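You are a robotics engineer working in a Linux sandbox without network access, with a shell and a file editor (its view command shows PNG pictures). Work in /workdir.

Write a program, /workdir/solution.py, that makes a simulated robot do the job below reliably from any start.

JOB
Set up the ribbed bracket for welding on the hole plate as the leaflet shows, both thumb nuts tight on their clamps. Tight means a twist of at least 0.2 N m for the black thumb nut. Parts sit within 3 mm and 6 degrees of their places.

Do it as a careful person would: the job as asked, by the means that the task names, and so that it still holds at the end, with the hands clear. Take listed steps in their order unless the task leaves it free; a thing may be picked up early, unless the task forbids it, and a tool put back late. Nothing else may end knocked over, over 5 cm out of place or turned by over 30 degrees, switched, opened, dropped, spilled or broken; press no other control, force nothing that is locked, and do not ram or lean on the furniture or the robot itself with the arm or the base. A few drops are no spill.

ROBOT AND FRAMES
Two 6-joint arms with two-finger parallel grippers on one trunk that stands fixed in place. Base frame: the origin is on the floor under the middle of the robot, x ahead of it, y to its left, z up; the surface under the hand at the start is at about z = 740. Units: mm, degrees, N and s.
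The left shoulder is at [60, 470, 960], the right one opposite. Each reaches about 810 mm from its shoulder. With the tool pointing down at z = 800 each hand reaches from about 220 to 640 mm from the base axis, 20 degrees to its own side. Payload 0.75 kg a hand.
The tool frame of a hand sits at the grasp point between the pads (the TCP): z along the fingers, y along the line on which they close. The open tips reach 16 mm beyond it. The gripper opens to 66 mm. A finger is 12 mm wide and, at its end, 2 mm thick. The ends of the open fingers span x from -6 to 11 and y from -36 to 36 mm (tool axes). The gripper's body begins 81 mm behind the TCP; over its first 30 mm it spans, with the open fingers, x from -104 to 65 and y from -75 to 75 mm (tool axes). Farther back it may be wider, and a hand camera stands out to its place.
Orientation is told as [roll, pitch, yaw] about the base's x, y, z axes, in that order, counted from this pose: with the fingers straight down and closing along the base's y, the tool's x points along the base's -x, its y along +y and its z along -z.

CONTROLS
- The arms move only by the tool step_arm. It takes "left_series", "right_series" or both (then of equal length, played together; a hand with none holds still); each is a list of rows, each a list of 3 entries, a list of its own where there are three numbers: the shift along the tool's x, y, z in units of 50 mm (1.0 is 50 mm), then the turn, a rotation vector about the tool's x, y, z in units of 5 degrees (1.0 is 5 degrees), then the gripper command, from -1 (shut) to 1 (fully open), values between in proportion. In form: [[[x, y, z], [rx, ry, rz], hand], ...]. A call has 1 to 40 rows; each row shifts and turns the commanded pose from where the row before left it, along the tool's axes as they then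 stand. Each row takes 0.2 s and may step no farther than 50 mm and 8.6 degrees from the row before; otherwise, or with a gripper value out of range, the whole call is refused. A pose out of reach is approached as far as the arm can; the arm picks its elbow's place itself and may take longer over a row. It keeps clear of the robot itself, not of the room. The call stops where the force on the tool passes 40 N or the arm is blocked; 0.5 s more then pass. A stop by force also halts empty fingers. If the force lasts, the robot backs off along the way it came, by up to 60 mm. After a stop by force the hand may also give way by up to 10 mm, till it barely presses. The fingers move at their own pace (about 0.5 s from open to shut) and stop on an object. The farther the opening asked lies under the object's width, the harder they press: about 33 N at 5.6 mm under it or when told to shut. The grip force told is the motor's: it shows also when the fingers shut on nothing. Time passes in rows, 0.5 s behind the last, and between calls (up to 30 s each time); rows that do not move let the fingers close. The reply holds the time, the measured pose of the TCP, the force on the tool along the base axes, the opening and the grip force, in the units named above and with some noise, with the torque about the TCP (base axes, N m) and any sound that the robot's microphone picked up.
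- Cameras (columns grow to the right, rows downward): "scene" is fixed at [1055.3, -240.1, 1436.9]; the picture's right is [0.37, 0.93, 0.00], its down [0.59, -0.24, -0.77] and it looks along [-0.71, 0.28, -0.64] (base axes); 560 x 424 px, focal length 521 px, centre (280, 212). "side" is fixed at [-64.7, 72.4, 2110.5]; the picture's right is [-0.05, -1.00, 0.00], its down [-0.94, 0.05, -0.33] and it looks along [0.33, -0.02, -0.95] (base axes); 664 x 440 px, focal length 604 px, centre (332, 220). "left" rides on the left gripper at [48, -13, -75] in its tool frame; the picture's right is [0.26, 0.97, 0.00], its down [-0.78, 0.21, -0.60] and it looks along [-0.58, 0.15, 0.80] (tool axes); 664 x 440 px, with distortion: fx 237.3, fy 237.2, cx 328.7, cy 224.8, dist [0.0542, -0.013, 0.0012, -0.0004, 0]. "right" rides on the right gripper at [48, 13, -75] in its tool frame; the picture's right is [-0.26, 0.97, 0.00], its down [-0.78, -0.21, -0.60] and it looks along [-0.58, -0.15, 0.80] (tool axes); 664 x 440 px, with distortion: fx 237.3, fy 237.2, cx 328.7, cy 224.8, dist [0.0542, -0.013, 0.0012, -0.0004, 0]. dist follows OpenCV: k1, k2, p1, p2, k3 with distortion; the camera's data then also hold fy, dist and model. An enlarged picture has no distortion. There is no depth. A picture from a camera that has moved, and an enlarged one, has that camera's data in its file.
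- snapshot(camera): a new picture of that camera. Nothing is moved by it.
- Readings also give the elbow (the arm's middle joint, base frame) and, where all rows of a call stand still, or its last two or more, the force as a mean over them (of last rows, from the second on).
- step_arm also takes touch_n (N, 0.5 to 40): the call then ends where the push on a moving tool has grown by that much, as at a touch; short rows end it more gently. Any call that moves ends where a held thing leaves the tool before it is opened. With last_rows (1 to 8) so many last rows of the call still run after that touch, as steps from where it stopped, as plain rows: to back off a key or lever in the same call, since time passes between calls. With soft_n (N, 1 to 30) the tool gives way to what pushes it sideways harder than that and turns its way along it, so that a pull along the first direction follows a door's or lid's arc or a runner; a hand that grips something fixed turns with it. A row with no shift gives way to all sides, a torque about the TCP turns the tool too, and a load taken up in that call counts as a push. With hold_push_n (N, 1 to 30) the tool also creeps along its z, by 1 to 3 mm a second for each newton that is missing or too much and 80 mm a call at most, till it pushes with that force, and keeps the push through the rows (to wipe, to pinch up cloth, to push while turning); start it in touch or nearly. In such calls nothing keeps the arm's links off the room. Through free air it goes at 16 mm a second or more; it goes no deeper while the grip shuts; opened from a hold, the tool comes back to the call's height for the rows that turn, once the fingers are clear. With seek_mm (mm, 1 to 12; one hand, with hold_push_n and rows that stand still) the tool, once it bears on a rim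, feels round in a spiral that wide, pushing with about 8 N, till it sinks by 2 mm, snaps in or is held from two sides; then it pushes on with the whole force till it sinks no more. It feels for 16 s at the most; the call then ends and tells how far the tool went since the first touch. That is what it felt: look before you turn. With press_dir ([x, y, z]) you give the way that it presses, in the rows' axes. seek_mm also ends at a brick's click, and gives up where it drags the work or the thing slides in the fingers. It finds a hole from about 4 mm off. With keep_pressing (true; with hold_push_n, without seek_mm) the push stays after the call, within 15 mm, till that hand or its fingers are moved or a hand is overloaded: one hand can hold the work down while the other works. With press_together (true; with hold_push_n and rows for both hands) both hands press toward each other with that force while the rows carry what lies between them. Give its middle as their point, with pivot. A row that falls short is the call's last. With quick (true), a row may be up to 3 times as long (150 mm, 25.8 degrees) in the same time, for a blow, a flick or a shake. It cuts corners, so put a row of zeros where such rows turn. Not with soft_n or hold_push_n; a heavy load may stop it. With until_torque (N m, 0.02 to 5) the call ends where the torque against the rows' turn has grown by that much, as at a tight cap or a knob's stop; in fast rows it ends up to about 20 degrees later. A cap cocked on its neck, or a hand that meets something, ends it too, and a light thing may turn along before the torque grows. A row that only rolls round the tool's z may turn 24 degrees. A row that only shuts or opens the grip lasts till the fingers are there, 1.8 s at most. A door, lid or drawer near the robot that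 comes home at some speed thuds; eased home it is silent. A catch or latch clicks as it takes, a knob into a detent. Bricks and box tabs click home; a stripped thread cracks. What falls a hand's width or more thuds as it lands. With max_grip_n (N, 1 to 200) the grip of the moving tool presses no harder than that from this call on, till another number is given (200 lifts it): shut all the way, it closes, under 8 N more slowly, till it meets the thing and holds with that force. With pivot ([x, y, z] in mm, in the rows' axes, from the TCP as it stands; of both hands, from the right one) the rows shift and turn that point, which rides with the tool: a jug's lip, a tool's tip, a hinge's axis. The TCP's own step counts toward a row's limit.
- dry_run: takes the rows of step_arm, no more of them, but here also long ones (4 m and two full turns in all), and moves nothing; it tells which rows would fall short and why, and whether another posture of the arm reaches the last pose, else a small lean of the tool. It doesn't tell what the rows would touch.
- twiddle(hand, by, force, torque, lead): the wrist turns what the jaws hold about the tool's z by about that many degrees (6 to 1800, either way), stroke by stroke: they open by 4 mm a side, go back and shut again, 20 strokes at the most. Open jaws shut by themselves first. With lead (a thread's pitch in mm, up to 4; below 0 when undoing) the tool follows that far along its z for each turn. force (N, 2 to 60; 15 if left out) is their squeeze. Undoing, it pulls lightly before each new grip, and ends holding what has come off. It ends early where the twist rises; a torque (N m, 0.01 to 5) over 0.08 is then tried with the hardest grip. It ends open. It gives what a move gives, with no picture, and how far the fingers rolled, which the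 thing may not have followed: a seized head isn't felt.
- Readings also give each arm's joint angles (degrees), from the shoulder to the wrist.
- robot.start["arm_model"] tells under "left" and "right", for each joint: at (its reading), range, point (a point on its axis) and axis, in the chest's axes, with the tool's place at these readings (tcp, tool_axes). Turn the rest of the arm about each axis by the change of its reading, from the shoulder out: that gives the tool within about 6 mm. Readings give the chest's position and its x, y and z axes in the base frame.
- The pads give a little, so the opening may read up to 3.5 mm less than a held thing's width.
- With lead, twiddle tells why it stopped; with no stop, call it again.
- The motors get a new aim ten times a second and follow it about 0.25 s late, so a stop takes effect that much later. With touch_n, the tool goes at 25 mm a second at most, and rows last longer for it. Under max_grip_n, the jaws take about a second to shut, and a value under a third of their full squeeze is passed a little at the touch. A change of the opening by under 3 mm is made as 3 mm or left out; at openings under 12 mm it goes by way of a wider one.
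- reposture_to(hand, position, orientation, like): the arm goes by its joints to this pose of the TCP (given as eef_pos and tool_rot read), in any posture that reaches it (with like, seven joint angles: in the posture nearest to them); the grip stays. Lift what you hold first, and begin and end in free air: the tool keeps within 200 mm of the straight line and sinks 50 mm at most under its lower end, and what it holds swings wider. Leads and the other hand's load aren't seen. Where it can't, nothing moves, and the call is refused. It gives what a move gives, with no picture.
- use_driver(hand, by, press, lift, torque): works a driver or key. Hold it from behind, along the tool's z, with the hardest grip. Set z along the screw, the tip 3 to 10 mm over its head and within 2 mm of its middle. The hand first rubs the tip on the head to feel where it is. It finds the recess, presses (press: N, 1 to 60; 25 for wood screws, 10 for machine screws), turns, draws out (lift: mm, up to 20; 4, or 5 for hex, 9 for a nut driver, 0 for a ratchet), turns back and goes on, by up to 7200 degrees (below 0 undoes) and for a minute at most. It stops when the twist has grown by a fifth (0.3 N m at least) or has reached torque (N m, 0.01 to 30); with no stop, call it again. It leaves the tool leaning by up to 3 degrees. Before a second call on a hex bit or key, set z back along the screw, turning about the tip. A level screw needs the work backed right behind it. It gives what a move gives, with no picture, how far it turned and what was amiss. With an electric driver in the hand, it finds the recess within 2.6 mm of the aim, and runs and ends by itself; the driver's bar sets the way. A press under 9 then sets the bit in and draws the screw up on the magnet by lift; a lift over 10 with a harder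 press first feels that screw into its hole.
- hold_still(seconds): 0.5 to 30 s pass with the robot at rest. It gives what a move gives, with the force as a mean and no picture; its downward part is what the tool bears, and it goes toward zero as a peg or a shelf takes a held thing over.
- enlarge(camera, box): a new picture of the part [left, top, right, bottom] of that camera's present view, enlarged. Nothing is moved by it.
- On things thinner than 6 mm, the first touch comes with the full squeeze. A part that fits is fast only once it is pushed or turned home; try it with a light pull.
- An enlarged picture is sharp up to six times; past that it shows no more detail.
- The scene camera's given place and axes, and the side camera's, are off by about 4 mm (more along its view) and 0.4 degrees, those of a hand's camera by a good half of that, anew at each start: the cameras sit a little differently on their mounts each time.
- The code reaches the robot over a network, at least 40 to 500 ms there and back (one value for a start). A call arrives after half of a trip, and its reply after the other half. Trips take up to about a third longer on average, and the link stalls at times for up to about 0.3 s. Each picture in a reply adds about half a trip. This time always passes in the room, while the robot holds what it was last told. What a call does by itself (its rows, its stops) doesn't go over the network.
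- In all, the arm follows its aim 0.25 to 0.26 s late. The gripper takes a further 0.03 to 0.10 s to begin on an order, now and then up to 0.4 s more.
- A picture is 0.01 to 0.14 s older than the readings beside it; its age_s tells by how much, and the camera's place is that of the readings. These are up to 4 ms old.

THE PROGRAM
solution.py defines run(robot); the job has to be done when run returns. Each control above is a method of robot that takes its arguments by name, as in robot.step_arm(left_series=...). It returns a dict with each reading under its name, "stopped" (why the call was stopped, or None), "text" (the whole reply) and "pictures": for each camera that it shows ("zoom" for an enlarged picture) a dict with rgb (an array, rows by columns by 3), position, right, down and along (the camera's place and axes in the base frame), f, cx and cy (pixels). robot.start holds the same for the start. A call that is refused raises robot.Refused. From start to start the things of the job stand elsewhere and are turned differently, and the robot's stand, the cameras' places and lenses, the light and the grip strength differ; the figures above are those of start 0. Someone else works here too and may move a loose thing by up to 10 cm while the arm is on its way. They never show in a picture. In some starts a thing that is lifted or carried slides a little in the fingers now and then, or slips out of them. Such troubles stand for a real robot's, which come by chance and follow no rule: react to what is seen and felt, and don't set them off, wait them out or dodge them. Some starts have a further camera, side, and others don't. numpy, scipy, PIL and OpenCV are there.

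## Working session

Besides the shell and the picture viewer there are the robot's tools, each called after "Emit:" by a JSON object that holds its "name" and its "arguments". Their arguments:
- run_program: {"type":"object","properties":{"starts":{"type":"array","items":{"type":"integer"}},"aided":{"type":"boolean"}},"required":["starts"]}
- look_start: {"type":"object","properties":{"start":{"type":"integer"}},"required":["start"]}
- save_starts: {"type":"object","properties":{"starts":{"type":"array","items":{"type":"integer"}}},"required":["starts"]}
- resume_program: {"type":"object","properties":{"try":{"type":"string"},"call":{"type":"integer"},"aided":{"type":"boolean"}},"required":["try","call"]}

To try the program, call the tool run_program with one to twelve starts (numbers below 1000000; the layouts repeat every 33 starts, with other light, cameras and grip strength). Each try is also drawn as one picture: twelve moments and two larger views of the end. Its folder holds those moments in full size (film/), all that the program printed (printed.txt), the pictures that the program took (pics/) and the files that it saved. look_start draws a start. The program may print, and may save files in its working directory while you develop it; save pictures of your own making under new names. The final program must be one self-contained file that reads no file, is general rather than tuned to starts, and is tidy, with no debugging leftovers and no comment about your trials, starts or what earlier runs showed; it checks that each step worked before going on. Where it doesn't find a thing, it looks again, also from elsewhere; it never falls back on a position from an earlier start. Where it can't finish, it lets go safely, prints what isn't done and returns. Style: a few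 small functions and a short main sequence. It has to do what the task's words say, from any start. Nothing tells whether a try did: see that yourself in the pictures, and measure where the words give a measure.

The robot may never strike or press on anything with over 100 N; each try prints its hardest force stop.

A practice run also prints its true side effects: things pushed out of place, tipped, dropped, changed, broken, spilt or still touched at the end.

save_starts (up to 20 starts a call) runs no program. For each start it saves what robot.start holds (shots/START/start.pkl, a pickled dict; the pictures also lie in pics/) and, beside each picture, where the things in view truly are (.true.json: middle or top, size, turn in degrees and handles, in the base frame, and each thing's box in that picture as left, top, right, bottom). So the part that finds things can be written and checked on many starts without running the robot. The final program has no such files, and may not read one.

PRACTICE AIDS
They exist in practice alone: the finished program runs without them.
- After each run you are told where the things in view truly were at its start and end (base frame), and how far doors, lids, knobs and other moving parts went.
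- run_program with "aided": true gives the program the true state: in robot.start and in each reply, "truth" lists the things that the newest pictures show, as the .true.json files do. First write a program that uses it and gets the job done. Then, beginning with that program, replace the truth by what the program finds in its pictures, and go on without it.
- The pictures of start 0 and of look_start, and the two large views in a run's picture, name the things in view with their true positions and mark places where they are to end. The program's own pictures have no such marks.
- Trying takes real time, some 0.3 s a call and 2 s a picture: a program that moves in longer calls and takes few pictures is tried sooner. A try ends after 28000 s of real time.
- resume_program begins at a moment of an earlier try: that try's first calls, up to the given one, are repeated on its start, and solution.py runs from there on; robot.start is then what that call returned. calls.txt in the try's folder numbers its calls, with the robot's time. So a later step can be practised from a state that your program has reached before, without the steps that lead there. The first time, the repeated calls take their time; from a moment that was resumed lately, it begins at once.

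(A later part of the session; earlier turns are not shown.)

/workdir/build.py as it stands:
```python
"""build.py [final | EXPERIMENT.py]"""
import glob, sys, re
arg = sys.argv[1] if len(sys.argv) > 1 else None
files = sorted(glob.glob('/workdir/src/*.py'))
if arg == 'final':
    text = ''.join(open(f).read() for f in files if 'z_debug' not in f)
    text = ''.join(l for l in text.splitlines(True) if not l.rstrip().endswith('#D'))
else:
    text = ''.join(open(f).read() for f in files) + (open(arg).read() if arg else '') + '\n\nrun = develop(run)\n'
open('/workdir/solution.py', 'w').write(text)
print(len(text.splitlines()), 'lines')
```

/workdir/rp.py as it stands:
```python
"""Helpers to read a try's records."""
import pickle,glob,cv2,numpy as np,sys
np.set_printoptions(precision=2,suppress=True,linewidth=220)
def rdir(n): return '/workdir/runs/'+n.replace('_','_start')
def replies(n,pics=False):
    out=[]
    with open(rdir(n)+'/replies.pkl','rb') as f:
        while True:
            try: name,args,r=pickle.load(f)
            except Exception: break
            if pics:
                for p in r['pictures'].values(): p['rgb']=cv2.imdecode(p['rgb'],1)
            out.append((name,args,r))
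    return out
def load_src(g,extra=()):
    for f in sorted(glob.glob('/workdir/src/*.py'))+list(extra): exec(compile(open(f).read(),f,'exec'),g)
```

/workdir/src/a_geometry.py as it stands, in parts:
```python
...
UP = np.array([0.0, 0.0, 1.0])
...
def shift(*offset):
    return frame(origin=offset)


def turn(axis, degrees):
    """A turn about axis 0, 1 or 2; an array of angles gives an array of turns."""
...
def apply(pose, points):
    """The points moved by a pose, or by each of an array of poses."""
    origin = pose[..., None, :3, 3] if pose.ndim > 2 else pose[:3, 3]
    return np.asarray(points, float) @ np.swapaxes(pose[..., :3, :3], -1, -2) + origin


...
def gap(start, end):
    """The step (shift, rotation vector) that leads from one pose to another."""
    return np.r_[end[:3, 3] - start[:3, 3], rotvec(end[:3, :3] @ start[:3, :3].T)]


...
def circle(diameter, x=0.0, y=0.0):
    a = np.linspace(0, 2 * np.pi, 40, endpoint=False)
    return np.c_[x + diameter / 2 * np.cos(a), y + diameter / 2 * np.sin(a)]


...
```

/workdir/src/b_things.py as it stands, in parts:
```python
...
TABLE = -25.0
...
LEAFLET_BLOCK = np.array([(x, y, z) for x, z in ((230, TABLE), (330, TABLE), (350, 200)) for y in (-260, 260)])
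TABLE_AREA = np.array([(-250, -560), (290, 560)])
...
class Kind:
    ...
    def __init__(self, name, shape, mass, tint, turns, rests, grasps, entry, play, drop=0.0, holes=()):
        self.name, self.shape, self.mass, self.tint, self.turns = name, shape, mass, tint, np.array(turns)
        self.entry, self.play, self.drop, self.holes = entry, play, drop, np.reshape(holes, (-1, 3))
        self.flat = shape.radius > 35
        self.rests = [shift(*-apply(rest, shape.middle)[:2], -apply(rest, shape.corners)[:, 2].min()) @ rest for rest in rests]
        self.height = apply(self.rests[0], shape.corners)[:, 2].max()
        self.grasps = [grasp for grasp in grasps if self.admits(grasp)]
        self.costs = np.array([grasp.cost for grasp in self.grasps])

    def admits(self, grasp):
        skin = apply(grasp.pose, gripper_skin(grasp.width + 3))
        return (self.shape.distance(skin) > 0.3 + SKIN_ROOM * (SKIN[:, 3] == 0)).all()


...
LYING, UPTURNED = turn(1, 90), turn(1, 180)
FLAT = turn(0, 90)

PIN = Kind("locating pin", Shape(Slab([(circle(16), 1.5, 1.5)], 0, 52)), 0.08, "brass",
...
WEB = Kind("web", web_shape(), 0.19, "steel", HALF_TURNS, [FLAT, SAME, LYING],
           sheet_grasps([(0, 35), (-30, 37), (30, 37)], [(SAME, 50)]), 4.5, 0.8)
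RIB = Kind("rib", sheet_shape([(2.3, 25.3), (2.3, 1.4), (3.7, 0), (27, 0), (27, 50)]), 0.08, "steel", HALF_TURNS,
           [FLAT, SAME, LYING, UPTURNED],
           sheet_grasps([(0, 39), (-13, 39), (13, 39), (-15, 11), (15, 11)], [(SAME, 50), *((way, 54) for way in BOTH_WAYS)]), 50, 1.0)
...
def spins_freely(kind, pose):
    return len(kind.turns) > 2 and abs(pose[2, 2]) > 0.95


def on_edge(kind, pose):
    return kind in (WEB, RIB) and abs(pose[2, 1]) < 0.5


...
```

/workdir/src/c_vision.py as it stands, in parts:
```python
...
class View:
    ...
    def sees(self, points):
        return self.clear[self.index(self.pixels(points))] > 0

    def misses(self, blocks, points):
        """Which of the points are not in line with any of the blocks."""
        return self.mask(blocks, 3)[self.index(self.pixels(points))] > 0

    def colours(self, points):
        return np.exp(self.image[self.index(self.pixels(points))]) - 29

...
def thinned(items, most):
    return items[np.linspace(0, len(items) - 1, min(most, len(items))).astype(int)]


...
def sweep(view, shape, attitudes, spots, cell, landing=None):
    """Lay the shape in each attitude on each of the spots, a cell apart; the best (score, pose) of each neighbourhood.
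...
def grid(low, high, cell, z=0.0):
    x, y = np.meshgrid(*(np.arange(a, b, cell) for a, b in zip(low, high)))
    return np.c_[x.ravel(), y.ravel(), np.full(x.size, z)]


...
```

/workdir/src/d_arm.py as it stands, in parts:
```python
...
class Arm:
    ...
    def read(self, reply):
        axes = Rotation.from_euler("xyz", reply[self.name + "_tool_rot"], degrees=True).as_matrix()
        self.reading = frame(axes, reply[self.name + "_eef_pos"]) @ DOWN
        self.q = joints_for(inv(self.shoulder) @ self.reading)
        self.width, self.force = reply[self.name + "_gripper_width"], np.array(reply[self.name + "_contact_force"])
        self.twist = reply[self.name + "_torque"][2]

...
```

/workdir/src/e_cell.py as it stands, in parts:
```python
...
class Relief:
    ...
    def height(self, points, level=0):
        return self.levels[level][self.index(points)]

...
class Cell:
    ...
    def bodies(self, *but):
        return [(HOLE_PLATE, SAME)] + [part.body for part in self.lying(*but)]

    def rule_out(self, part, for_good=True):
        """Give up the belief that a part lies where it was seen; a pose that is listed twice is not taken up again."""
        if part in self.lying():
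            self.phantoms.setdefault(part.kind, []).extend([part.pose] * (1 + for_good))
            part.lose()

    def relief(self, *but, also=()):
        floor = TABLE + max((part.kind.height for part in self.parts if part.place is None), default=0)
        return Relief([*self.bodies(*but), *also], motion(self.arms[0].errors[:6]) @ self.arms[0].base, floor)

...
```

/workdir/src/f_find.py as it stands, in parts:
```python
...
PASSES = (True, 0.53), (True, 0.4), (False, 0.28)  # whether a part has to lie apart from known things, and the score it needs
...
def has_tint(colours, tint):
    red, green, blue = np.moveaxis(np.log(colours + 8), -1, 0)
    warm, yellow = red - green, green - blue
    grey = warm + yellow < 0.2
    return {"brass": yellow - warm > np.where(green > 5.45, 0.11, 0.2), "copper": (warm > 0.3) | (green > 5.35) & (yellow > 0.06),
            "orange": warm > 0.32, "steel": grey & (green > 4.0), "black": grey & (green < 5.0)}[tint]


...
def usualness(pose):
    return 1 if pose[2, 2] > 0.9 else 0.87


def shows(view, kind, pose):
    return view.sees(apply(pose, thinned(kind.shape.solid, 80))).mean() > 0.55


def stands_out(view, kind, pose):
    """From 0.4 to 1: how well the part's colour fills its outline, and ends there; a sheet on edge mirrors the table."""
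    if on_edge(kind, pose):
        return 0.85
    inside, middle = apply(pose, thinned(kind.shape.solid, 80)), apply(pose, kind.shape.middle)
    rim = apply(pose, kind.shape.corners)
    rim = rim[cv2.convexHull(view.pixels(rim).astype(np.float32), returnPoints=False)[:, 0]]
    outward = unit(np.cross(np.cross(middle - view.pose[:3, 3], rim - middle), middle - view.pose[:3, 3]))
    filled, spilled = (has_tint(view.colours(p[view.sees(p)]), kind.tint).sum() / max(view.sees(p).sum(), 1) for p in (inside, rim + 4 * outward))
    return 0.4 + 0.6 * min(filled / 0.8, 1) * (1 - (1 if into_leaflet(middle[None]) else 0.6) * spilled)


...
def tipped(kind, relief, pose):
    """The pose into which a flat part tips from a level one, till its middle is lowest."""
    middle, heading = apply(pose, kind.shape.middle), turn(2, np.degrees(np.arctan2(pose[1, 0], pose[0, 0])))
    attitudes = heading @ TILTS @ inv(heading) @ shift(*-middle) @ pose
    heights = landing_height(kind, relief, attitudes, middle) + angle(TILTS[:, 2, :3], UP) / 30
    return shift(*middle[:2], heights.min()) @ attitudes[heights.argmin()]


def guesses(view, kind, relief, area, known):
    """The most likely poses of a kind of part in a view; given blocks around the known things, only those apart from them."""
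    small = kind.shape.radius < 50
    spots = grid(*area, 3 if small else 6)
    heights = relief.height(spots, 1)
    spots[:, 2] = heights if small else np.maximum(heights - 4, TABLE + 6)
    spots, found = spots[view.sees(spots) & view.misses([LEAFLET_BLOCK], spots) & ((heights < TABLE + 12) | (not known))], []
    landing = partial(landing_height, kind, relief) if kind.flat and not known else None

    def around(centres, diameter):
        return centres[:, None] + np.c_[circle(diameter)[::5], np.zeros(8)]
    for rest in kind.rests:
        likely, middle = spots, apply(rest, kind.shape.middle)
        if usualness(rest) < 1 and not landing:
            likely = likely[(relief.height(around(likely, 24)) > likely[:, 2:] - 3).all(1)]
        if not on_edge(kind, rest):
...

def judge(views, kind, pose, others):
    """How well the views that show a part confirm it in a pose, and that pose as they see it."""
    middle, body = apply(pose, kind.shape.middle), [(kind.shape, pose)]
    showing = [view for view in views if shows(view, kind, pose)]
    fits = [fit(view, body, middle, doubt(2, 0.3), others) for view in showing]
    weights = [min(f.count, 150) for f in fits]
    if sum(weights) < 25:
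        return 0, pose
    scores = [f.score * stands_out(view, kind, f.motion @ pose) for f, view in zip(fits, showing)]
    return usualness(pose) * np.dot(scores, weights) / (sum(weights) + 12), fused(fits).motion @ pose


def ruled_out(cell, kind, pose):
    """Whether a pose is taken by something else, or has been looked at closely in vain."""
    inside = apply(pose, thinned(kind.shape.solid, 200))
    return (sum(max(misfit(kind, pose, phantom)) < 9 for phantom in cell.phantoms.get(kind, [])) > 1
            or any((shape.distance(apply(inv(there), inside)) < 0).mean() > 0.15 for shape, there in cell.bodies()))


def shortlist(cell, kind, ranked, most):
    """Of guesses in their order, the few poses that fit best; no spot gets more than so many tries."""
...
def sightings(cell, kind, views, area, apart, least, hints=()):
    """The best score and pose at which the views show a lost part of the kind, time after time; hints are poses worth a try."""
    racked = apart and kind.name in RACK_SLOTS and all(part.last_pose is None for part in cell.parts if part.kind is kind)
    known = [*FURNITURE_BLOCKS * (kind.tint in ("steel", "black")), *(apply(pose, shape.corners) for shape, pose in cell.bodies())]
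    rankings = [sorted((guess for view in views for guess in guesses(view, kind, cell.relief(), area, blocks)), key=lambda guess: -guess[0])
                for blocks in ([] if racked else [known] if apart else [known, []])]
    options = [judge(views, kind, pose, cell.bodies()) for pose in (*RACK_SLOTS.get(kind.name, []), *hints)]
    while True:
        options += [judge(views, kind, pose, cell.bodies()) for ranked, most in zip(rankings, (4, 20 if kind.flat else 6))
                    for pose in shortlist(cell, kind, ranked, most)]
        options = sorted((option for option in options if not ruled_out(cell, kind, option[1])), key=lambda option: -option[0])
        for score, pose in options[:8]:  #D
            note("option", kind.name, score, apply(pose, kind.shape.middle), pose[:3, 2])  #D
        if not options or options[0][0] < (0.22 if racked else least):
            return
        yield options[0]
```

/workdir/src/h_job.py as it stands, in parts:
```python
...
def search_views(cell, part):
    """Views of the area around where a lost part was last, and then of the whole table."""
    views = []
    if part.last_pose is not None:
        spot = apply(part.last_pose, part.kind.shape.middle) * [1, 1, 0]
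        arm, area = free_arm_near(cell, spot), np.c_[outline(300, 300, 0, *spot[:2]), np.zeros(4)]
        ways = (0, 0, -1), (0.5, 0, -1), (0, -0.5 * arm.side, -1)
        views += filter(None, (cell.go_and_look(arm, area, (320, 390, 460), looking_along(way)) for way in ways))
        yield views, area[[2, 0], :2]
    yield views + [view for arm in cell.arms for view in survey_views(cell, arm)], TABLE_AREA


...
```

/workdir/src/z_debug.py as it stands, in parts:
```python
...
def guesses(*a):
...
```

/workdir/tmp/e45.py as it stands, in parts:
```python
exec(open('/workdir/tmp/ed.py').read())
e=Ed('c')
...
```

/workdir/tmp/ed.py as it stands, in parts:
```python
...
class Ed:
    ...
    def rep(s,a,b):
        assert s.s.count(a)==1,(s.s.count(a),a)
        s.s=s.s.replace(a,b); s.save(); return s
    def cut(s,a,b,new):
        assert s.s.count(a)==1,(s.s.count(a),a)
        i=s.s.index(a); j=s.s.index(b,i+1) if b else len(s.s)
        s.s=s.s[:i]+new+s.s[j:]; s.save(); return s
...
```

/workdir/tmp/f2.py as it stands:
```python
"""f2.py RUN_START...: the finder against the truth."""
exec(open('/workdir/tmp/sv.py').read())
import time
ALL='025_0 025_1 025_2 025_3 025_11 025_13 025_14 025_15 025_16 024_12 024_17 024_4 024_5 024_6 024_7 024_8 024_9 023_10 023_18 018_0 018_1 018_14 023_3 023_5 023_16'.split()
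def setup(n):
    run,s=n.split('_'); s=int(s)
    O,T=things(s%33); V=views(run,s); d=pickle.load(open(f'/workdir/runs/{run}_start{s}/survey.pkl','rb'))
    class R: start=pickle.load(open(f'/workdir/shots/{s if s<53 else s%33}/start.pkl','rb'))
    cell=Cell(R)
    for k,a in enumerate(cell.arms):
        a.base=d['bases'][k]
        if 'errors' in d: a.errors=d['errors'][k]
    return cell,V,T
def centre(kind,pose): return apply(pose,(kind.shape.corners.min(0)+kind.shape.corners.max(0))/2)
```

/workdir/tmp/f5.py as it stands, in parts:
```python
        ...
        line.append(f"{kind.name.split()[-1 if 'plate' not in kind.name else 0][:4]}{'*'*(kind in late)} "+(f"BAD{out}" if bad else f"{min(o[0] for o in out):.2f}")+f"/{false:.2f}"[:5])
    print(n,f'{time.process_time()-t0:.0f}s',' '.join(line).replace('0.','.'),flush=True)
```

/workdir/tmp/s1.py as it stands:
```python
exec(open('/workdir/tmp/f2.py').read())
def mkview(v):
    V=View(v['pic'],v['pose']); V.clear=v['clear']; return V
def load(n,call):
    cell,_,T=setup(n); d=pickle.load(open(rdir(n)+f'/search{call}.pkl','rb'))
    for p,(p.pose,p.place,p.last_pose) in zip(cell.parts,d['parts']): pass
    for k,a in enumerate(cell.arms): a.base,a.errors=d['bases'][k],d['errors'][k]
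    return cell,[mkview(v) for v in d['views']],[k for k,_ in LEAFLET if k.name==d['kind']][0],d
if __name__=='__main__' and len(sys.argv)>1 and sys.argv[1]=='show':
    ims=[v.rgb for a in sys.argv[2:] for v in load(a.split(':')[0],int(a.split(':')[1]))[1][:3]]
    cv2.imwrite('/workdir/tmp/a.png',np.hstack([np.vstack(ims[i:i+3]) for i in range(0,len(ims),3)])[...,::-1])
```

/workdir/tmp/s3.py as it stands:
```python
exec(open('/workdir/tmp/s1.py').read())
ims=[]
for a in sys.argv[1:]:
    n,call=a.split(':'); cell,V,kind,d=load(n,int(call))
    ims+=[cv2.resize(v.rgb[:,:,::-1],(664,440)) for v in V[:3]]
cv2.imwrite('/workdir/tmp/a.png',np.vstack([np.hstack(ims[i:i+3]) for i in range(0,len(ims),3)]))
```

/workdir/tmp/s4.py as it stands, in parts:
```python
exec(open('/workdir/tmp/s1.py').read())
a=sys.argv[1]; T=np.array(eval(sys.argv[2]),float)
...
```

```bash
cd /workdir; export OMP_NUM_THREADS=1; cat > tmp/e1.py <<'E'
exec(open('/workdir/tmp/ed.py').read())
f=Ed('f')
f.rep('''    if on_edge(kind, pose):
        return 0.85
''','''    if on_edge(kind, pose):
        return 0.72
''')
f.cut('def guesses(view','def judge(','''def guesses(view, kind, rest, relief, area, known):
    """The most likely poses of a part that lies in a given way; given blocks around the known things, only those apart from them."""
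    small, middle = kind.shape.radius < 50, apply(rest, kind.shape.middle)
    spots = grid(*area, 3 if small else 6)
    heights = relief.height(spots, 1)
    spots[:, 2] = heights if small or on_edge(kind, rest) else np.maximum(heights - 4, TABLE + 6)
    spots, found = spots[view.sees(spots) & view.misses([LEAFLET_BLOCK], spots) & ((heights < TABLE + 12) | (not known))], []
    landing = partial(landing_height, kind, relief) if kind.flat and not known and not on_edge(kind, rest) else None

    def around(centres, diameter):
        return centres[:, None] + np.c_[circle(diameter)[::5], np.zeros(8)]
    if on_edge(kind, rest) or usualness(rest) < 1 and not landing:
        spots = spots[(relief.height(around(spots, 24)) > spots[:, 2:] - 3).all(1)]
    if not on_edge(kind, rest):
        spots = spots[has_tint(view.colours(around(spots + middle, 12 if small else 40)), kind.tint).sum(1) >= 5]
    if known and small:
        spots = spots[view.misses(known, spots + middle)]
    elif known:
        spots = spots[has_tint(view.colours(around(spots + middle, 110)), kind.tint).sum(1) <= 6]
    yaws = [0] if spins_freely(kind, rest) else np.arange(0, 360, 15) if small else np.arange(0, 180 if usualness(rest) == 1 else 360, 7.5)
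    options = sweep(view, kind.shape, turn(2, yaws) @ rest, spots, 3 if small else 6, landing)
    for score, pose in [option for option in options if shows(view, kind, option[1])][:10]:
        score *= usualness(pose) * stands_out(view, kind, pose) ** 2
        found.append((score, pose, view))
        if landing and norm(gap(pose, other := tipped(kind, relief, pose))[3:]) > 5:
            found.append((score, other, view))
    return found


''')
f.rep('''    inside = apply(pose, thinned(kind.shape.solid, 200))
''','''    inside = apply(pose, thinned(kind.shape.solid, 200)) + UP
''')
f.rep('''inside)) < 0).mean() > 0.15''','''inside)) < -1).mean() > 0.12''')
f.rep('''    rankings = [sorted((guess for view in views for guess in guesses(view, kind, cell.relief(), area, blocks)), key=lambda guess: -guess[0])
                for blocks in ([] if racked else [known] if apart else [known, []])]
''','''    relief, rankings = cell.relief(), []
    for blocks, upright in itertools.product([] if racked else [known] if apart else [known, []], (False, True)):
        ranked = [guess for view in views for rest in kind.rests if on_edge(kind, rest) == upright
                  for guess in guesses(view, kind, rest, relief, area, blocks)]
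        rankings.append((sorted(ranked, key=lambda guess: -guess[0]), 4 if blocks or upright else 20 if kind.flat else 6))
''')
f.rep('''        options += [judge(views, kind, pose, cell.bodies()) for ranked, most in zip(rankings, (4, 20 if kind.flat else 6))
                    for pose in shortlist(cell, kind, ranked, most)]
''','''        options += [judge(views, kind, pose, cell.bodies()) for ranking in rankings for pose in shortlist(cell, kind, *ranking)]
''')
h=Ed('h')
h.rep("yield views, area[[2, 0], :2]","yield views, area[[2, 0], :2].clip(*TABLE_AREA)")
E
cat tmp/ed.py; python3 tmp/e1.py; python3 build.py
cat > tmp/s5.py <<'E'
exec(open('/workdir/tmp/s1.py').read())
from rp import replies
import glob
cache={}
def lost_truth(n,call,cell,kind):
    if n not in cache:
        cache.clear(); cache[n]=[r[2].get('truth') for r in replies(n)]
    R=cache[n]; O=None
    for t in R:
        for x in t or []:
            if 'web' in x['name'] and O is None: O=np.r_[np.add(x['centre'][:2],(20,-290)),765]
    key=kind.name.split()[0 if "plate" in kind.name else -1]; last={}
    for t in R[max(0,call-14):call+1]:
        for x in t or []:
            if key in x['name']: last[x['name']]=(np.subtract(x['centre'],O),x.get('tilt'))
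    known=[centre(kind,p.pose) for p in cell.parts if p.kind is kind and p.pose is not None]
    return [(c,t) for c,t in last.values() if all(norm(c-k)>15 for k in known)]
args=[a for a in sys.argv[1:] if ':' in a]
if not args:
    for f in sorted(glob.glob('/workdir/runs/031*/search*.pkl'),key=lambda f:(f.split('/')[-2],int(f.split('search')[1][:-4]))):
        args.append(f.split('/')[-2].replace('start','')+':'+f.split('search')[1][:-4])
    names=sorted({a.split(':')[0] for a in args})[int(sys.argv[1])::2]
    args=[a for a in args if a.split(':')[0] in names]
seen=set()
for a in args:
    n,call=a.split(':'); cell,V,kind,d=load(n,int(call))
    if len(V)>4: continue
    part=[p for p in cell.parts if p.kind is kind and p.pose is None][0]
    area=(np.array(d['area'])+np.array([[-30],[30]])).clip(*TABLE_AREA)
    L=lost_truth(n,int(call),cell,kind); key=(n,kind.name,str([(c/8).round() for c,t in L]))
    if key in seen: continue
    seen.add(key); out=[]; t0=time.process_time(); done=False
    def note(*a): pass
    for apart,least in PASSES[1:]:
        for score,part.pose in itertools.islice(sightings(cell,kind,V,area,apart,least,d['hints']),3):
            c=centre(kind,part.pose); e=min([norm(c-x) for x,t in L]+[999])
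            out.append(f'{score:.2f}{"" if apart else "n"} '+(f'HIT{e:.0f} z{part.pose[2,2]:.1f}' if e<12 else f'{c.round()}'))
            if e<12: done=True; break
            cell.rule_out(part)
        if done: break
    print(a,kind.name,[(c.round().tolist(),t) for c,t in L],f'{time.process_time()-t0:.0f}s','|',' | '.join(out),'' if done else 'MISS',flush=True)
E
(timeout 560 python3 tmp/s5.py 0 > tmp/o0.txt 2>&1 &); timeout 560 python3 tmp/s5.py 1 > tmp/o1.txt 2>&1; cat tmp/o0.txt tmp/o1.txt
```

```text
"""Small helper for editing the sources."""
class Ed:
    def __init__(s,name):
        import glob
        s.p=glob.glob(f'/workdir/src/{name}*')[0]; s.s=open(s.p).read()
    def rep(s,a,b):
        assert s.s.count(a)==1,(s.s.count(a),a)
        s.s=s.s.replace(a,b); s.save(); return s
    def cut(s,a,b,new):
        assert s.s.count(a)==1,(s.s.count(a),a)
        i=s.s.index(a); j=s.s.index(b,i+1) if b else len(s.s)
        s.s=s.s[:i]+new+s.s[j:]; s.save(); return s
    def save(s): open(s.p,'w').write(s.s)
2335 lines
031_40:96 locating pin [] 4s | 0.41n [ -5. -64.  18.] | 0.32n [ -3. -58.   5.] MISS
031_40:173 copper plate [([-26.0, 4.0, 2.0], 0)] 4s | 0.80n HIT0 z1.0 
031_40:255 strap clamp [] 5s | 0.77n [-44. 105.   1.] | 0.71n [-44. 105.  10.] | 0.60n [-44. 105.   0.] MISS
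031_40:533 rib [([136.0, -8.0, 2.0], 90)] 7s | 0.43 HIT1 z-0.0 
031_51:214 strap clamp [] 13s | 0.57 [-105.  208.   -8.] | 0.58 [-107.  209.  -15.] | 0.40 [-113.  203.  -16.] | 0.39n [-103.  211.  -20.] | 0.33n [-103.  208.  -18.] | 0.30n [-105.  208.   -8.] MISS
031_51:425 thumb nut [([1.0, -161.0, -17.0], 0)] 1s | 0.74 HIT1 z1.0 
031_51:515 rib [([64.0, 11.0, 2.0], 90)] 29s | 0.58n HIT1 z0.0 
031_51:637 rib [] 48s | 0.53 [ 57. 269.   6.] | 0.43n [154. 126.   3.] | 0.41n [159. 117.  -6.] | 0.37n [ 57. 268.  34.] MISS
031_51:786 weld boss [] 5s |  MISS
031_56:279 thumb nut [] 3s |  MISS
031_50:92 locating pin [] 6s | 0.67 [-102.   68.  -16.] MISS
031_50:267 thumb nut [([0.0, -125.0, 36.0], 0)] 0s | 0.56 HIT1 z1.0 
031_50:303 thumb nut [] 14s | 0.72 [-124.  -33.  -17.] | 0.44 [-124.  -33.  -12.] | 0.31n [-120.  -33.  -14.] | 0.31n [-124.  -29.  -14.] | 0.29n [-255.   13.  -11.] MISS
031_50:374 rib [([136.0, 45.0, 2.0], 90)] 8s | 0.47 HIT1 z0.0 
031_52:118 locating pin [] 4s | 0.64 [-198.  143.  -18.] | 0.28n [-199.  162.   -2.] MISS
031_52:175 copper plate [([-51.0, -128.0, 2.0], 0)] 5s | 0.72n HIT1 z1.0 
031_52:216 foot plate [([-20.0, -342.0, -13.0], 0)] 2s | 0.75 HIT1 z1.0 
031_52:277 strap clamp [([-196.0, -46.0, -18.0], 11)] 2s | 0.71 HIT1 z1.0 
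031_52:362 thumb nut [] 9s | 0.54 [-142. -173.  -10.] | 0.47 [-137. -171.  -10.] MISS
031_52:453 rib [([14.0, 194.0, -13.0], 88)] 28s | 0.42n HIT3 z0.0 
031_52:525 rib [] 50s | 0.61 [-94. 156. -17.] | 0.41 [-69. -22. -23.] | 0.48n [-35.  48.  23.] | 0.43n [-70. -21. -15.] | 0.38n [-73. -21.   4.] MISS
```

```bash
cd /workdir; export OMP_NUM_THREADS=1; python3 - <<'E'
s=open('tmp/s5.py').read()
s=s.replace("for t in R[max(0,call-14):call+1]:","for t in R[max(0,call-5):call+1]:").replace("last[x['name']]=","last[tuple(np.round(np.array(x['centre'])/5))]=")
open('tmp/s5.py','w').write(s)
E
(timeout 570 python3 tmp/s5.py 0 > tmp/o0.txt 2>&1 &); timeout 570 python3 tmp/s5.py 1 > tmp/o1.txt 2>&1; sleep 2; cat tmp/o0.txt tmp/o1.txt
```

```text
031_40:96 locating pin [([-3.0, -70.0, 21.0], 15)] 2s | 0.41n HIT7 z1.0 
031_40:173 copper plate [([-26.0, 4.0, 2.0], 0)] 5s | 0.80n HIT0 z1.0 
031_40:255 strap clamp [([-44.0, 105.0, 11.0], 180)] 3s | 0.74n HIT10 z1.0 
031_40:533 rib [([136.0, -8.0, 2.0], 90)] 7s | 0.43 HIT1 z-0.0 
031_40:637 rib [([62.0, 288.0, 2.0], 70), ([136.0, -8.0, 2.0], 90)] 52s | 0.51 [ 57. 317.   5.] | 0.41 [ 60. 263.   2.] | 0.38n [ 65. 343.  26.] | 0.40n [ 52. 344.  14.] | 0.37n [ 65. 343.  26.] MISS
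031_40:723 rib [([130.0, -23.0, 0.0], 180), ([62.0, 290.0, -5.0], 90), ([139.0, -7.0, 2.0], 90)] 7s | 0.44 HIT1 z0.0 
031_40:876 rib [([130.0, -23.0, 0.0], 180), ([62.0, 19.0, 27.0], 90), ([139.0, -7.0, 2.0], 90)] 7s | 0.49 HIT3 z0.0 
031_51:214 strap clamp [([-105.0, 207.0, -7.0], 165)] 2s | 0.58 HIT2 z-1.0 
031_51:425 thumb nut [([1.0, -161.0, -17.0], 0)] 1s | 0.74 HIT1 z1.0 
031_51:515 rib [([64.0, 11.0, 2.0], 90)] 27s | 0.58n HIT1 z0.0 
031_51:637 rib [([58.0, 269.0, 5.0], 0)] 8s | 0.53 HIT1 z1.0 
031_51:701 rib [([19.0, 181.0, -19.0], 85)] 8s | 0.54 HIT1 z0.1 
031_50:92 locating pin [([-102.0, 68.0, -17.0], 90)] 2s | 0.67 HIT1 z0.0 
031_50:267 thumb nut [([0.0, -125.0, 36.0], 0)] 0s | 0.56 HIT1 z1.0 
031_50:303 thumb nut [([-124.0, -33.0, -17.0], 0)] 2s | 0.72 HIT1 z1.0 
031_50:374 rib [([136.0, 45.0, 2.0], 90)] 8s | 0.47 HIT1 z0.0 
031_52:118 locating pin [([-197.0, 144.0, -17.0], 90)] 1s | 0.65 HIT2 z0.0 
031_52:128 locating pin [([-196.0, 213.0, -17.0], 90)] 1s | 0.65 HIT3 z0.0 
031_52:175 copper plate [([-51.0, -128.0, 2.0], 0)] 5s | 0.72n HIT1 z1.0 
031_52:216 foot plate [([-20.0, -342.0, -13.0], 0)] 2s | 0.75 HIT1 z1.0 
031_52:277 strap clamp [([-196.0, -46.0, -18.0], 11)] 2s | 0.71 HIT1 z1.0 
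031_52:362 thumb nut [([-141.0, -173.0, -11.0], 90)] 2s | 0.54 HIT1 z-0.0 
031_52:453 rib [([14.0, 194.0, -13.0], 88)] 6s | 0.42 HIT3 z0.0 
031_52:525 rib [([-93.0, 156.0, -18.0], 80)] 8s | 0.61 HIT1 z0.2 
031_52:576 rib [([65.0, 281.0, -7.0], 64)] 46s | 0.38n [-23. 296.  -6.] | 0.35n [ 69. 224.  -9.] | 0.34n [ 52. 237.  16.] MISS
031_52:638 rib [([126.0, 49.0, 2.0], 90), ([65.0, 281.0, -7.0], 64)] 44s | 0.34n [-75. -82.   0.] | 0.30n [ 56. 219.   5.] | 0.30n [-3.  9. 60.] MISS
```

```bash
cd /workdir; export OMP_NUM_THREADS=1; tail -5 tmp/o0.txt; cat > tmp/e1.py <<'E'
exec(open('/workdir/tmp/ed.py').read())
b=Ed('b')
b.rep('''        self.rests = [shift(*-apply(rest, shape.middle)[:2], -apply(rest, shape.corners)[:, 2].min()) @ rest for rest in rests]
''','''        self.rests = [self.stood(rest) for rest in rests]
''')
b.rep('''    def admits(self, grasp):''','''    def stood(self, attitude):
        """The pose in an attitude with the middle over the origin and the lowest corner level with it."""
        return shift(*-apply(attitude, self.shape.middle)[:2], -apply(attitude, self.shape.corners)[:, 2].min()) @ attitude

    def admits(self, grasp):''')
b.rep('''FLAT = turn(0, 90)
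''','''FLAT, LEANING = turn(0, 90), turn(0, 62)
''')
f=Ed('f')
f.rep('''        ranked = [guess for view in views for rest in kind.rests if on_edge(kind, rest) == upright
''','''        rests = kind.rests + [kind.stood(LEANING)] * (kind in (WEB, RIB) and not blocks)
        ranked = [guess for view in views for rest in rests if on_edge(kind, rest) == upright
''')
E
python3 tmp/e1.py; python3 build.py; (python3 tmp/s5.py 031_52:576 031_52:638 > tmp/o0.txt &) ; python3 tmp/s5.py 031_40:637 031_56:326; python3 tmp/s3.py 031_52:576 031_52:638 031_40:637; sleep 15; cat tmp/o0.txt
```

```text
031_51:637 rib [([58.0, 269.0, 5.0], 0)] 8s | 0.53 HIT1 z1.0 
031_51:701 rib [([19.0, 181.0, -19.0], 85)] 8s | 0.54 HIT1 z0.1 
031_51:786 weld boss [([-207.0, 237.0, -14.0], 44)] 6s |  MISS
031_56:279 thumb nut [([-194.0, 124.0, -11.0], 90)] 4s |  MISS
031_56:395 web [([19.0, 85.0, 36.0], 6)] 32s |  MISS
2340 lines
031_40:637 rib [([62.0, 288.0, 2.0], 70), ([136.0, -8.0, 2.0], 90)] 42s | 0.48 [ 58. 317.   5.] | 0.41 [ 60. 262.   2.] | 0.49n HIT1 z0.4 
031_52:576 rib [([65.0, 281.0, -7.0], 64)] 37s | 0.38n HIT3 z0.4 
```

View /workdir/tmp/a.png

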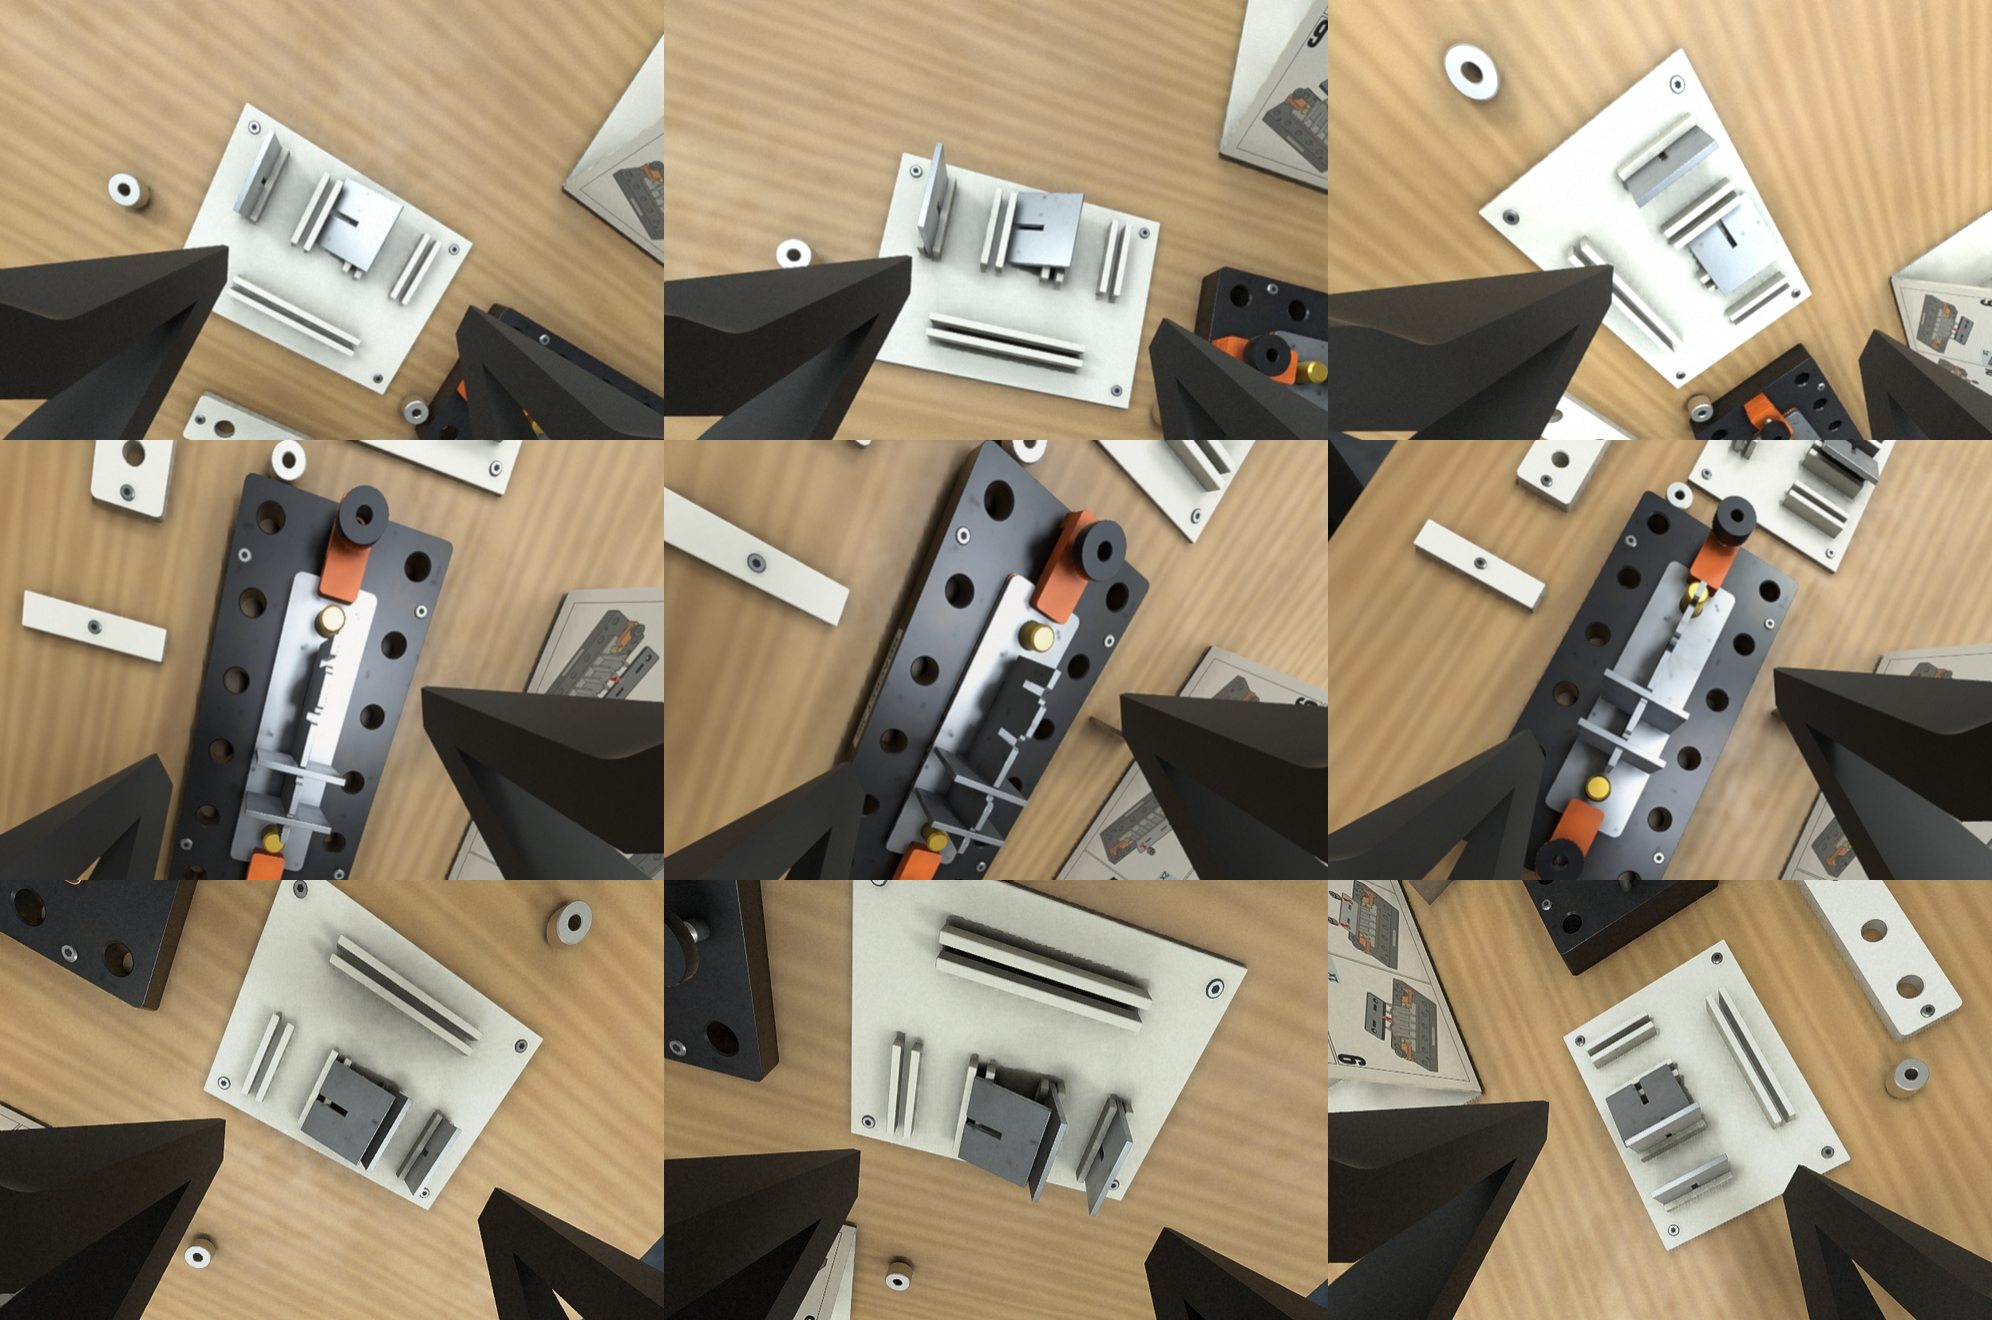

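```bash
cd /workdir; export OMP_NUM_THREADS=1; cat > tmp/e1.py <<'E'
exec(open('/workdir/tmp/ed.py').read())
f=Ed('f')
f.rep("heights if small or on_edge(kind, rest) else","heights if small or on_edge(kind, rest) else")
f.rep("if kind.flat and not known and not on_edge(kind, rest) else None","if kind.flat and not known else None")
f.rep("> spots[:, 2:] - 3).all(1)]","> spots[:, 2:] - (12 if landing else 3)).all(1)]")
f.rep("if landing and norm(gap(","if landing and not on_edge(kind, rest) and norm(gap(")
E
python3 tmp/e1.py; python3 build.py; (python3 tmp/s5.py 031_52:576 031_52:453 > tmp/o0.txt &) ; python3 tmp/s5.py 031_56:395; python3 tmp/s3.py 031_56:279 031_56:395 031_51:786; sleep 15; cat tmp/o0.txt
```

```text
2340 lines
031_56:395 web [([19.0, 85.0, 36.0], 6)] 35s | 0.35n HIT6 z1.0 
031_52:638 rib [([126.0, 49.0, 2.0], 90), ([65.0, 281.0, -7.0], 64)] 46s | 0.35n [-134.  130.   -4.] | 0.33n [-75. -79.  -1.] | 0.32n [ -3. -44.  33.] MISS
```

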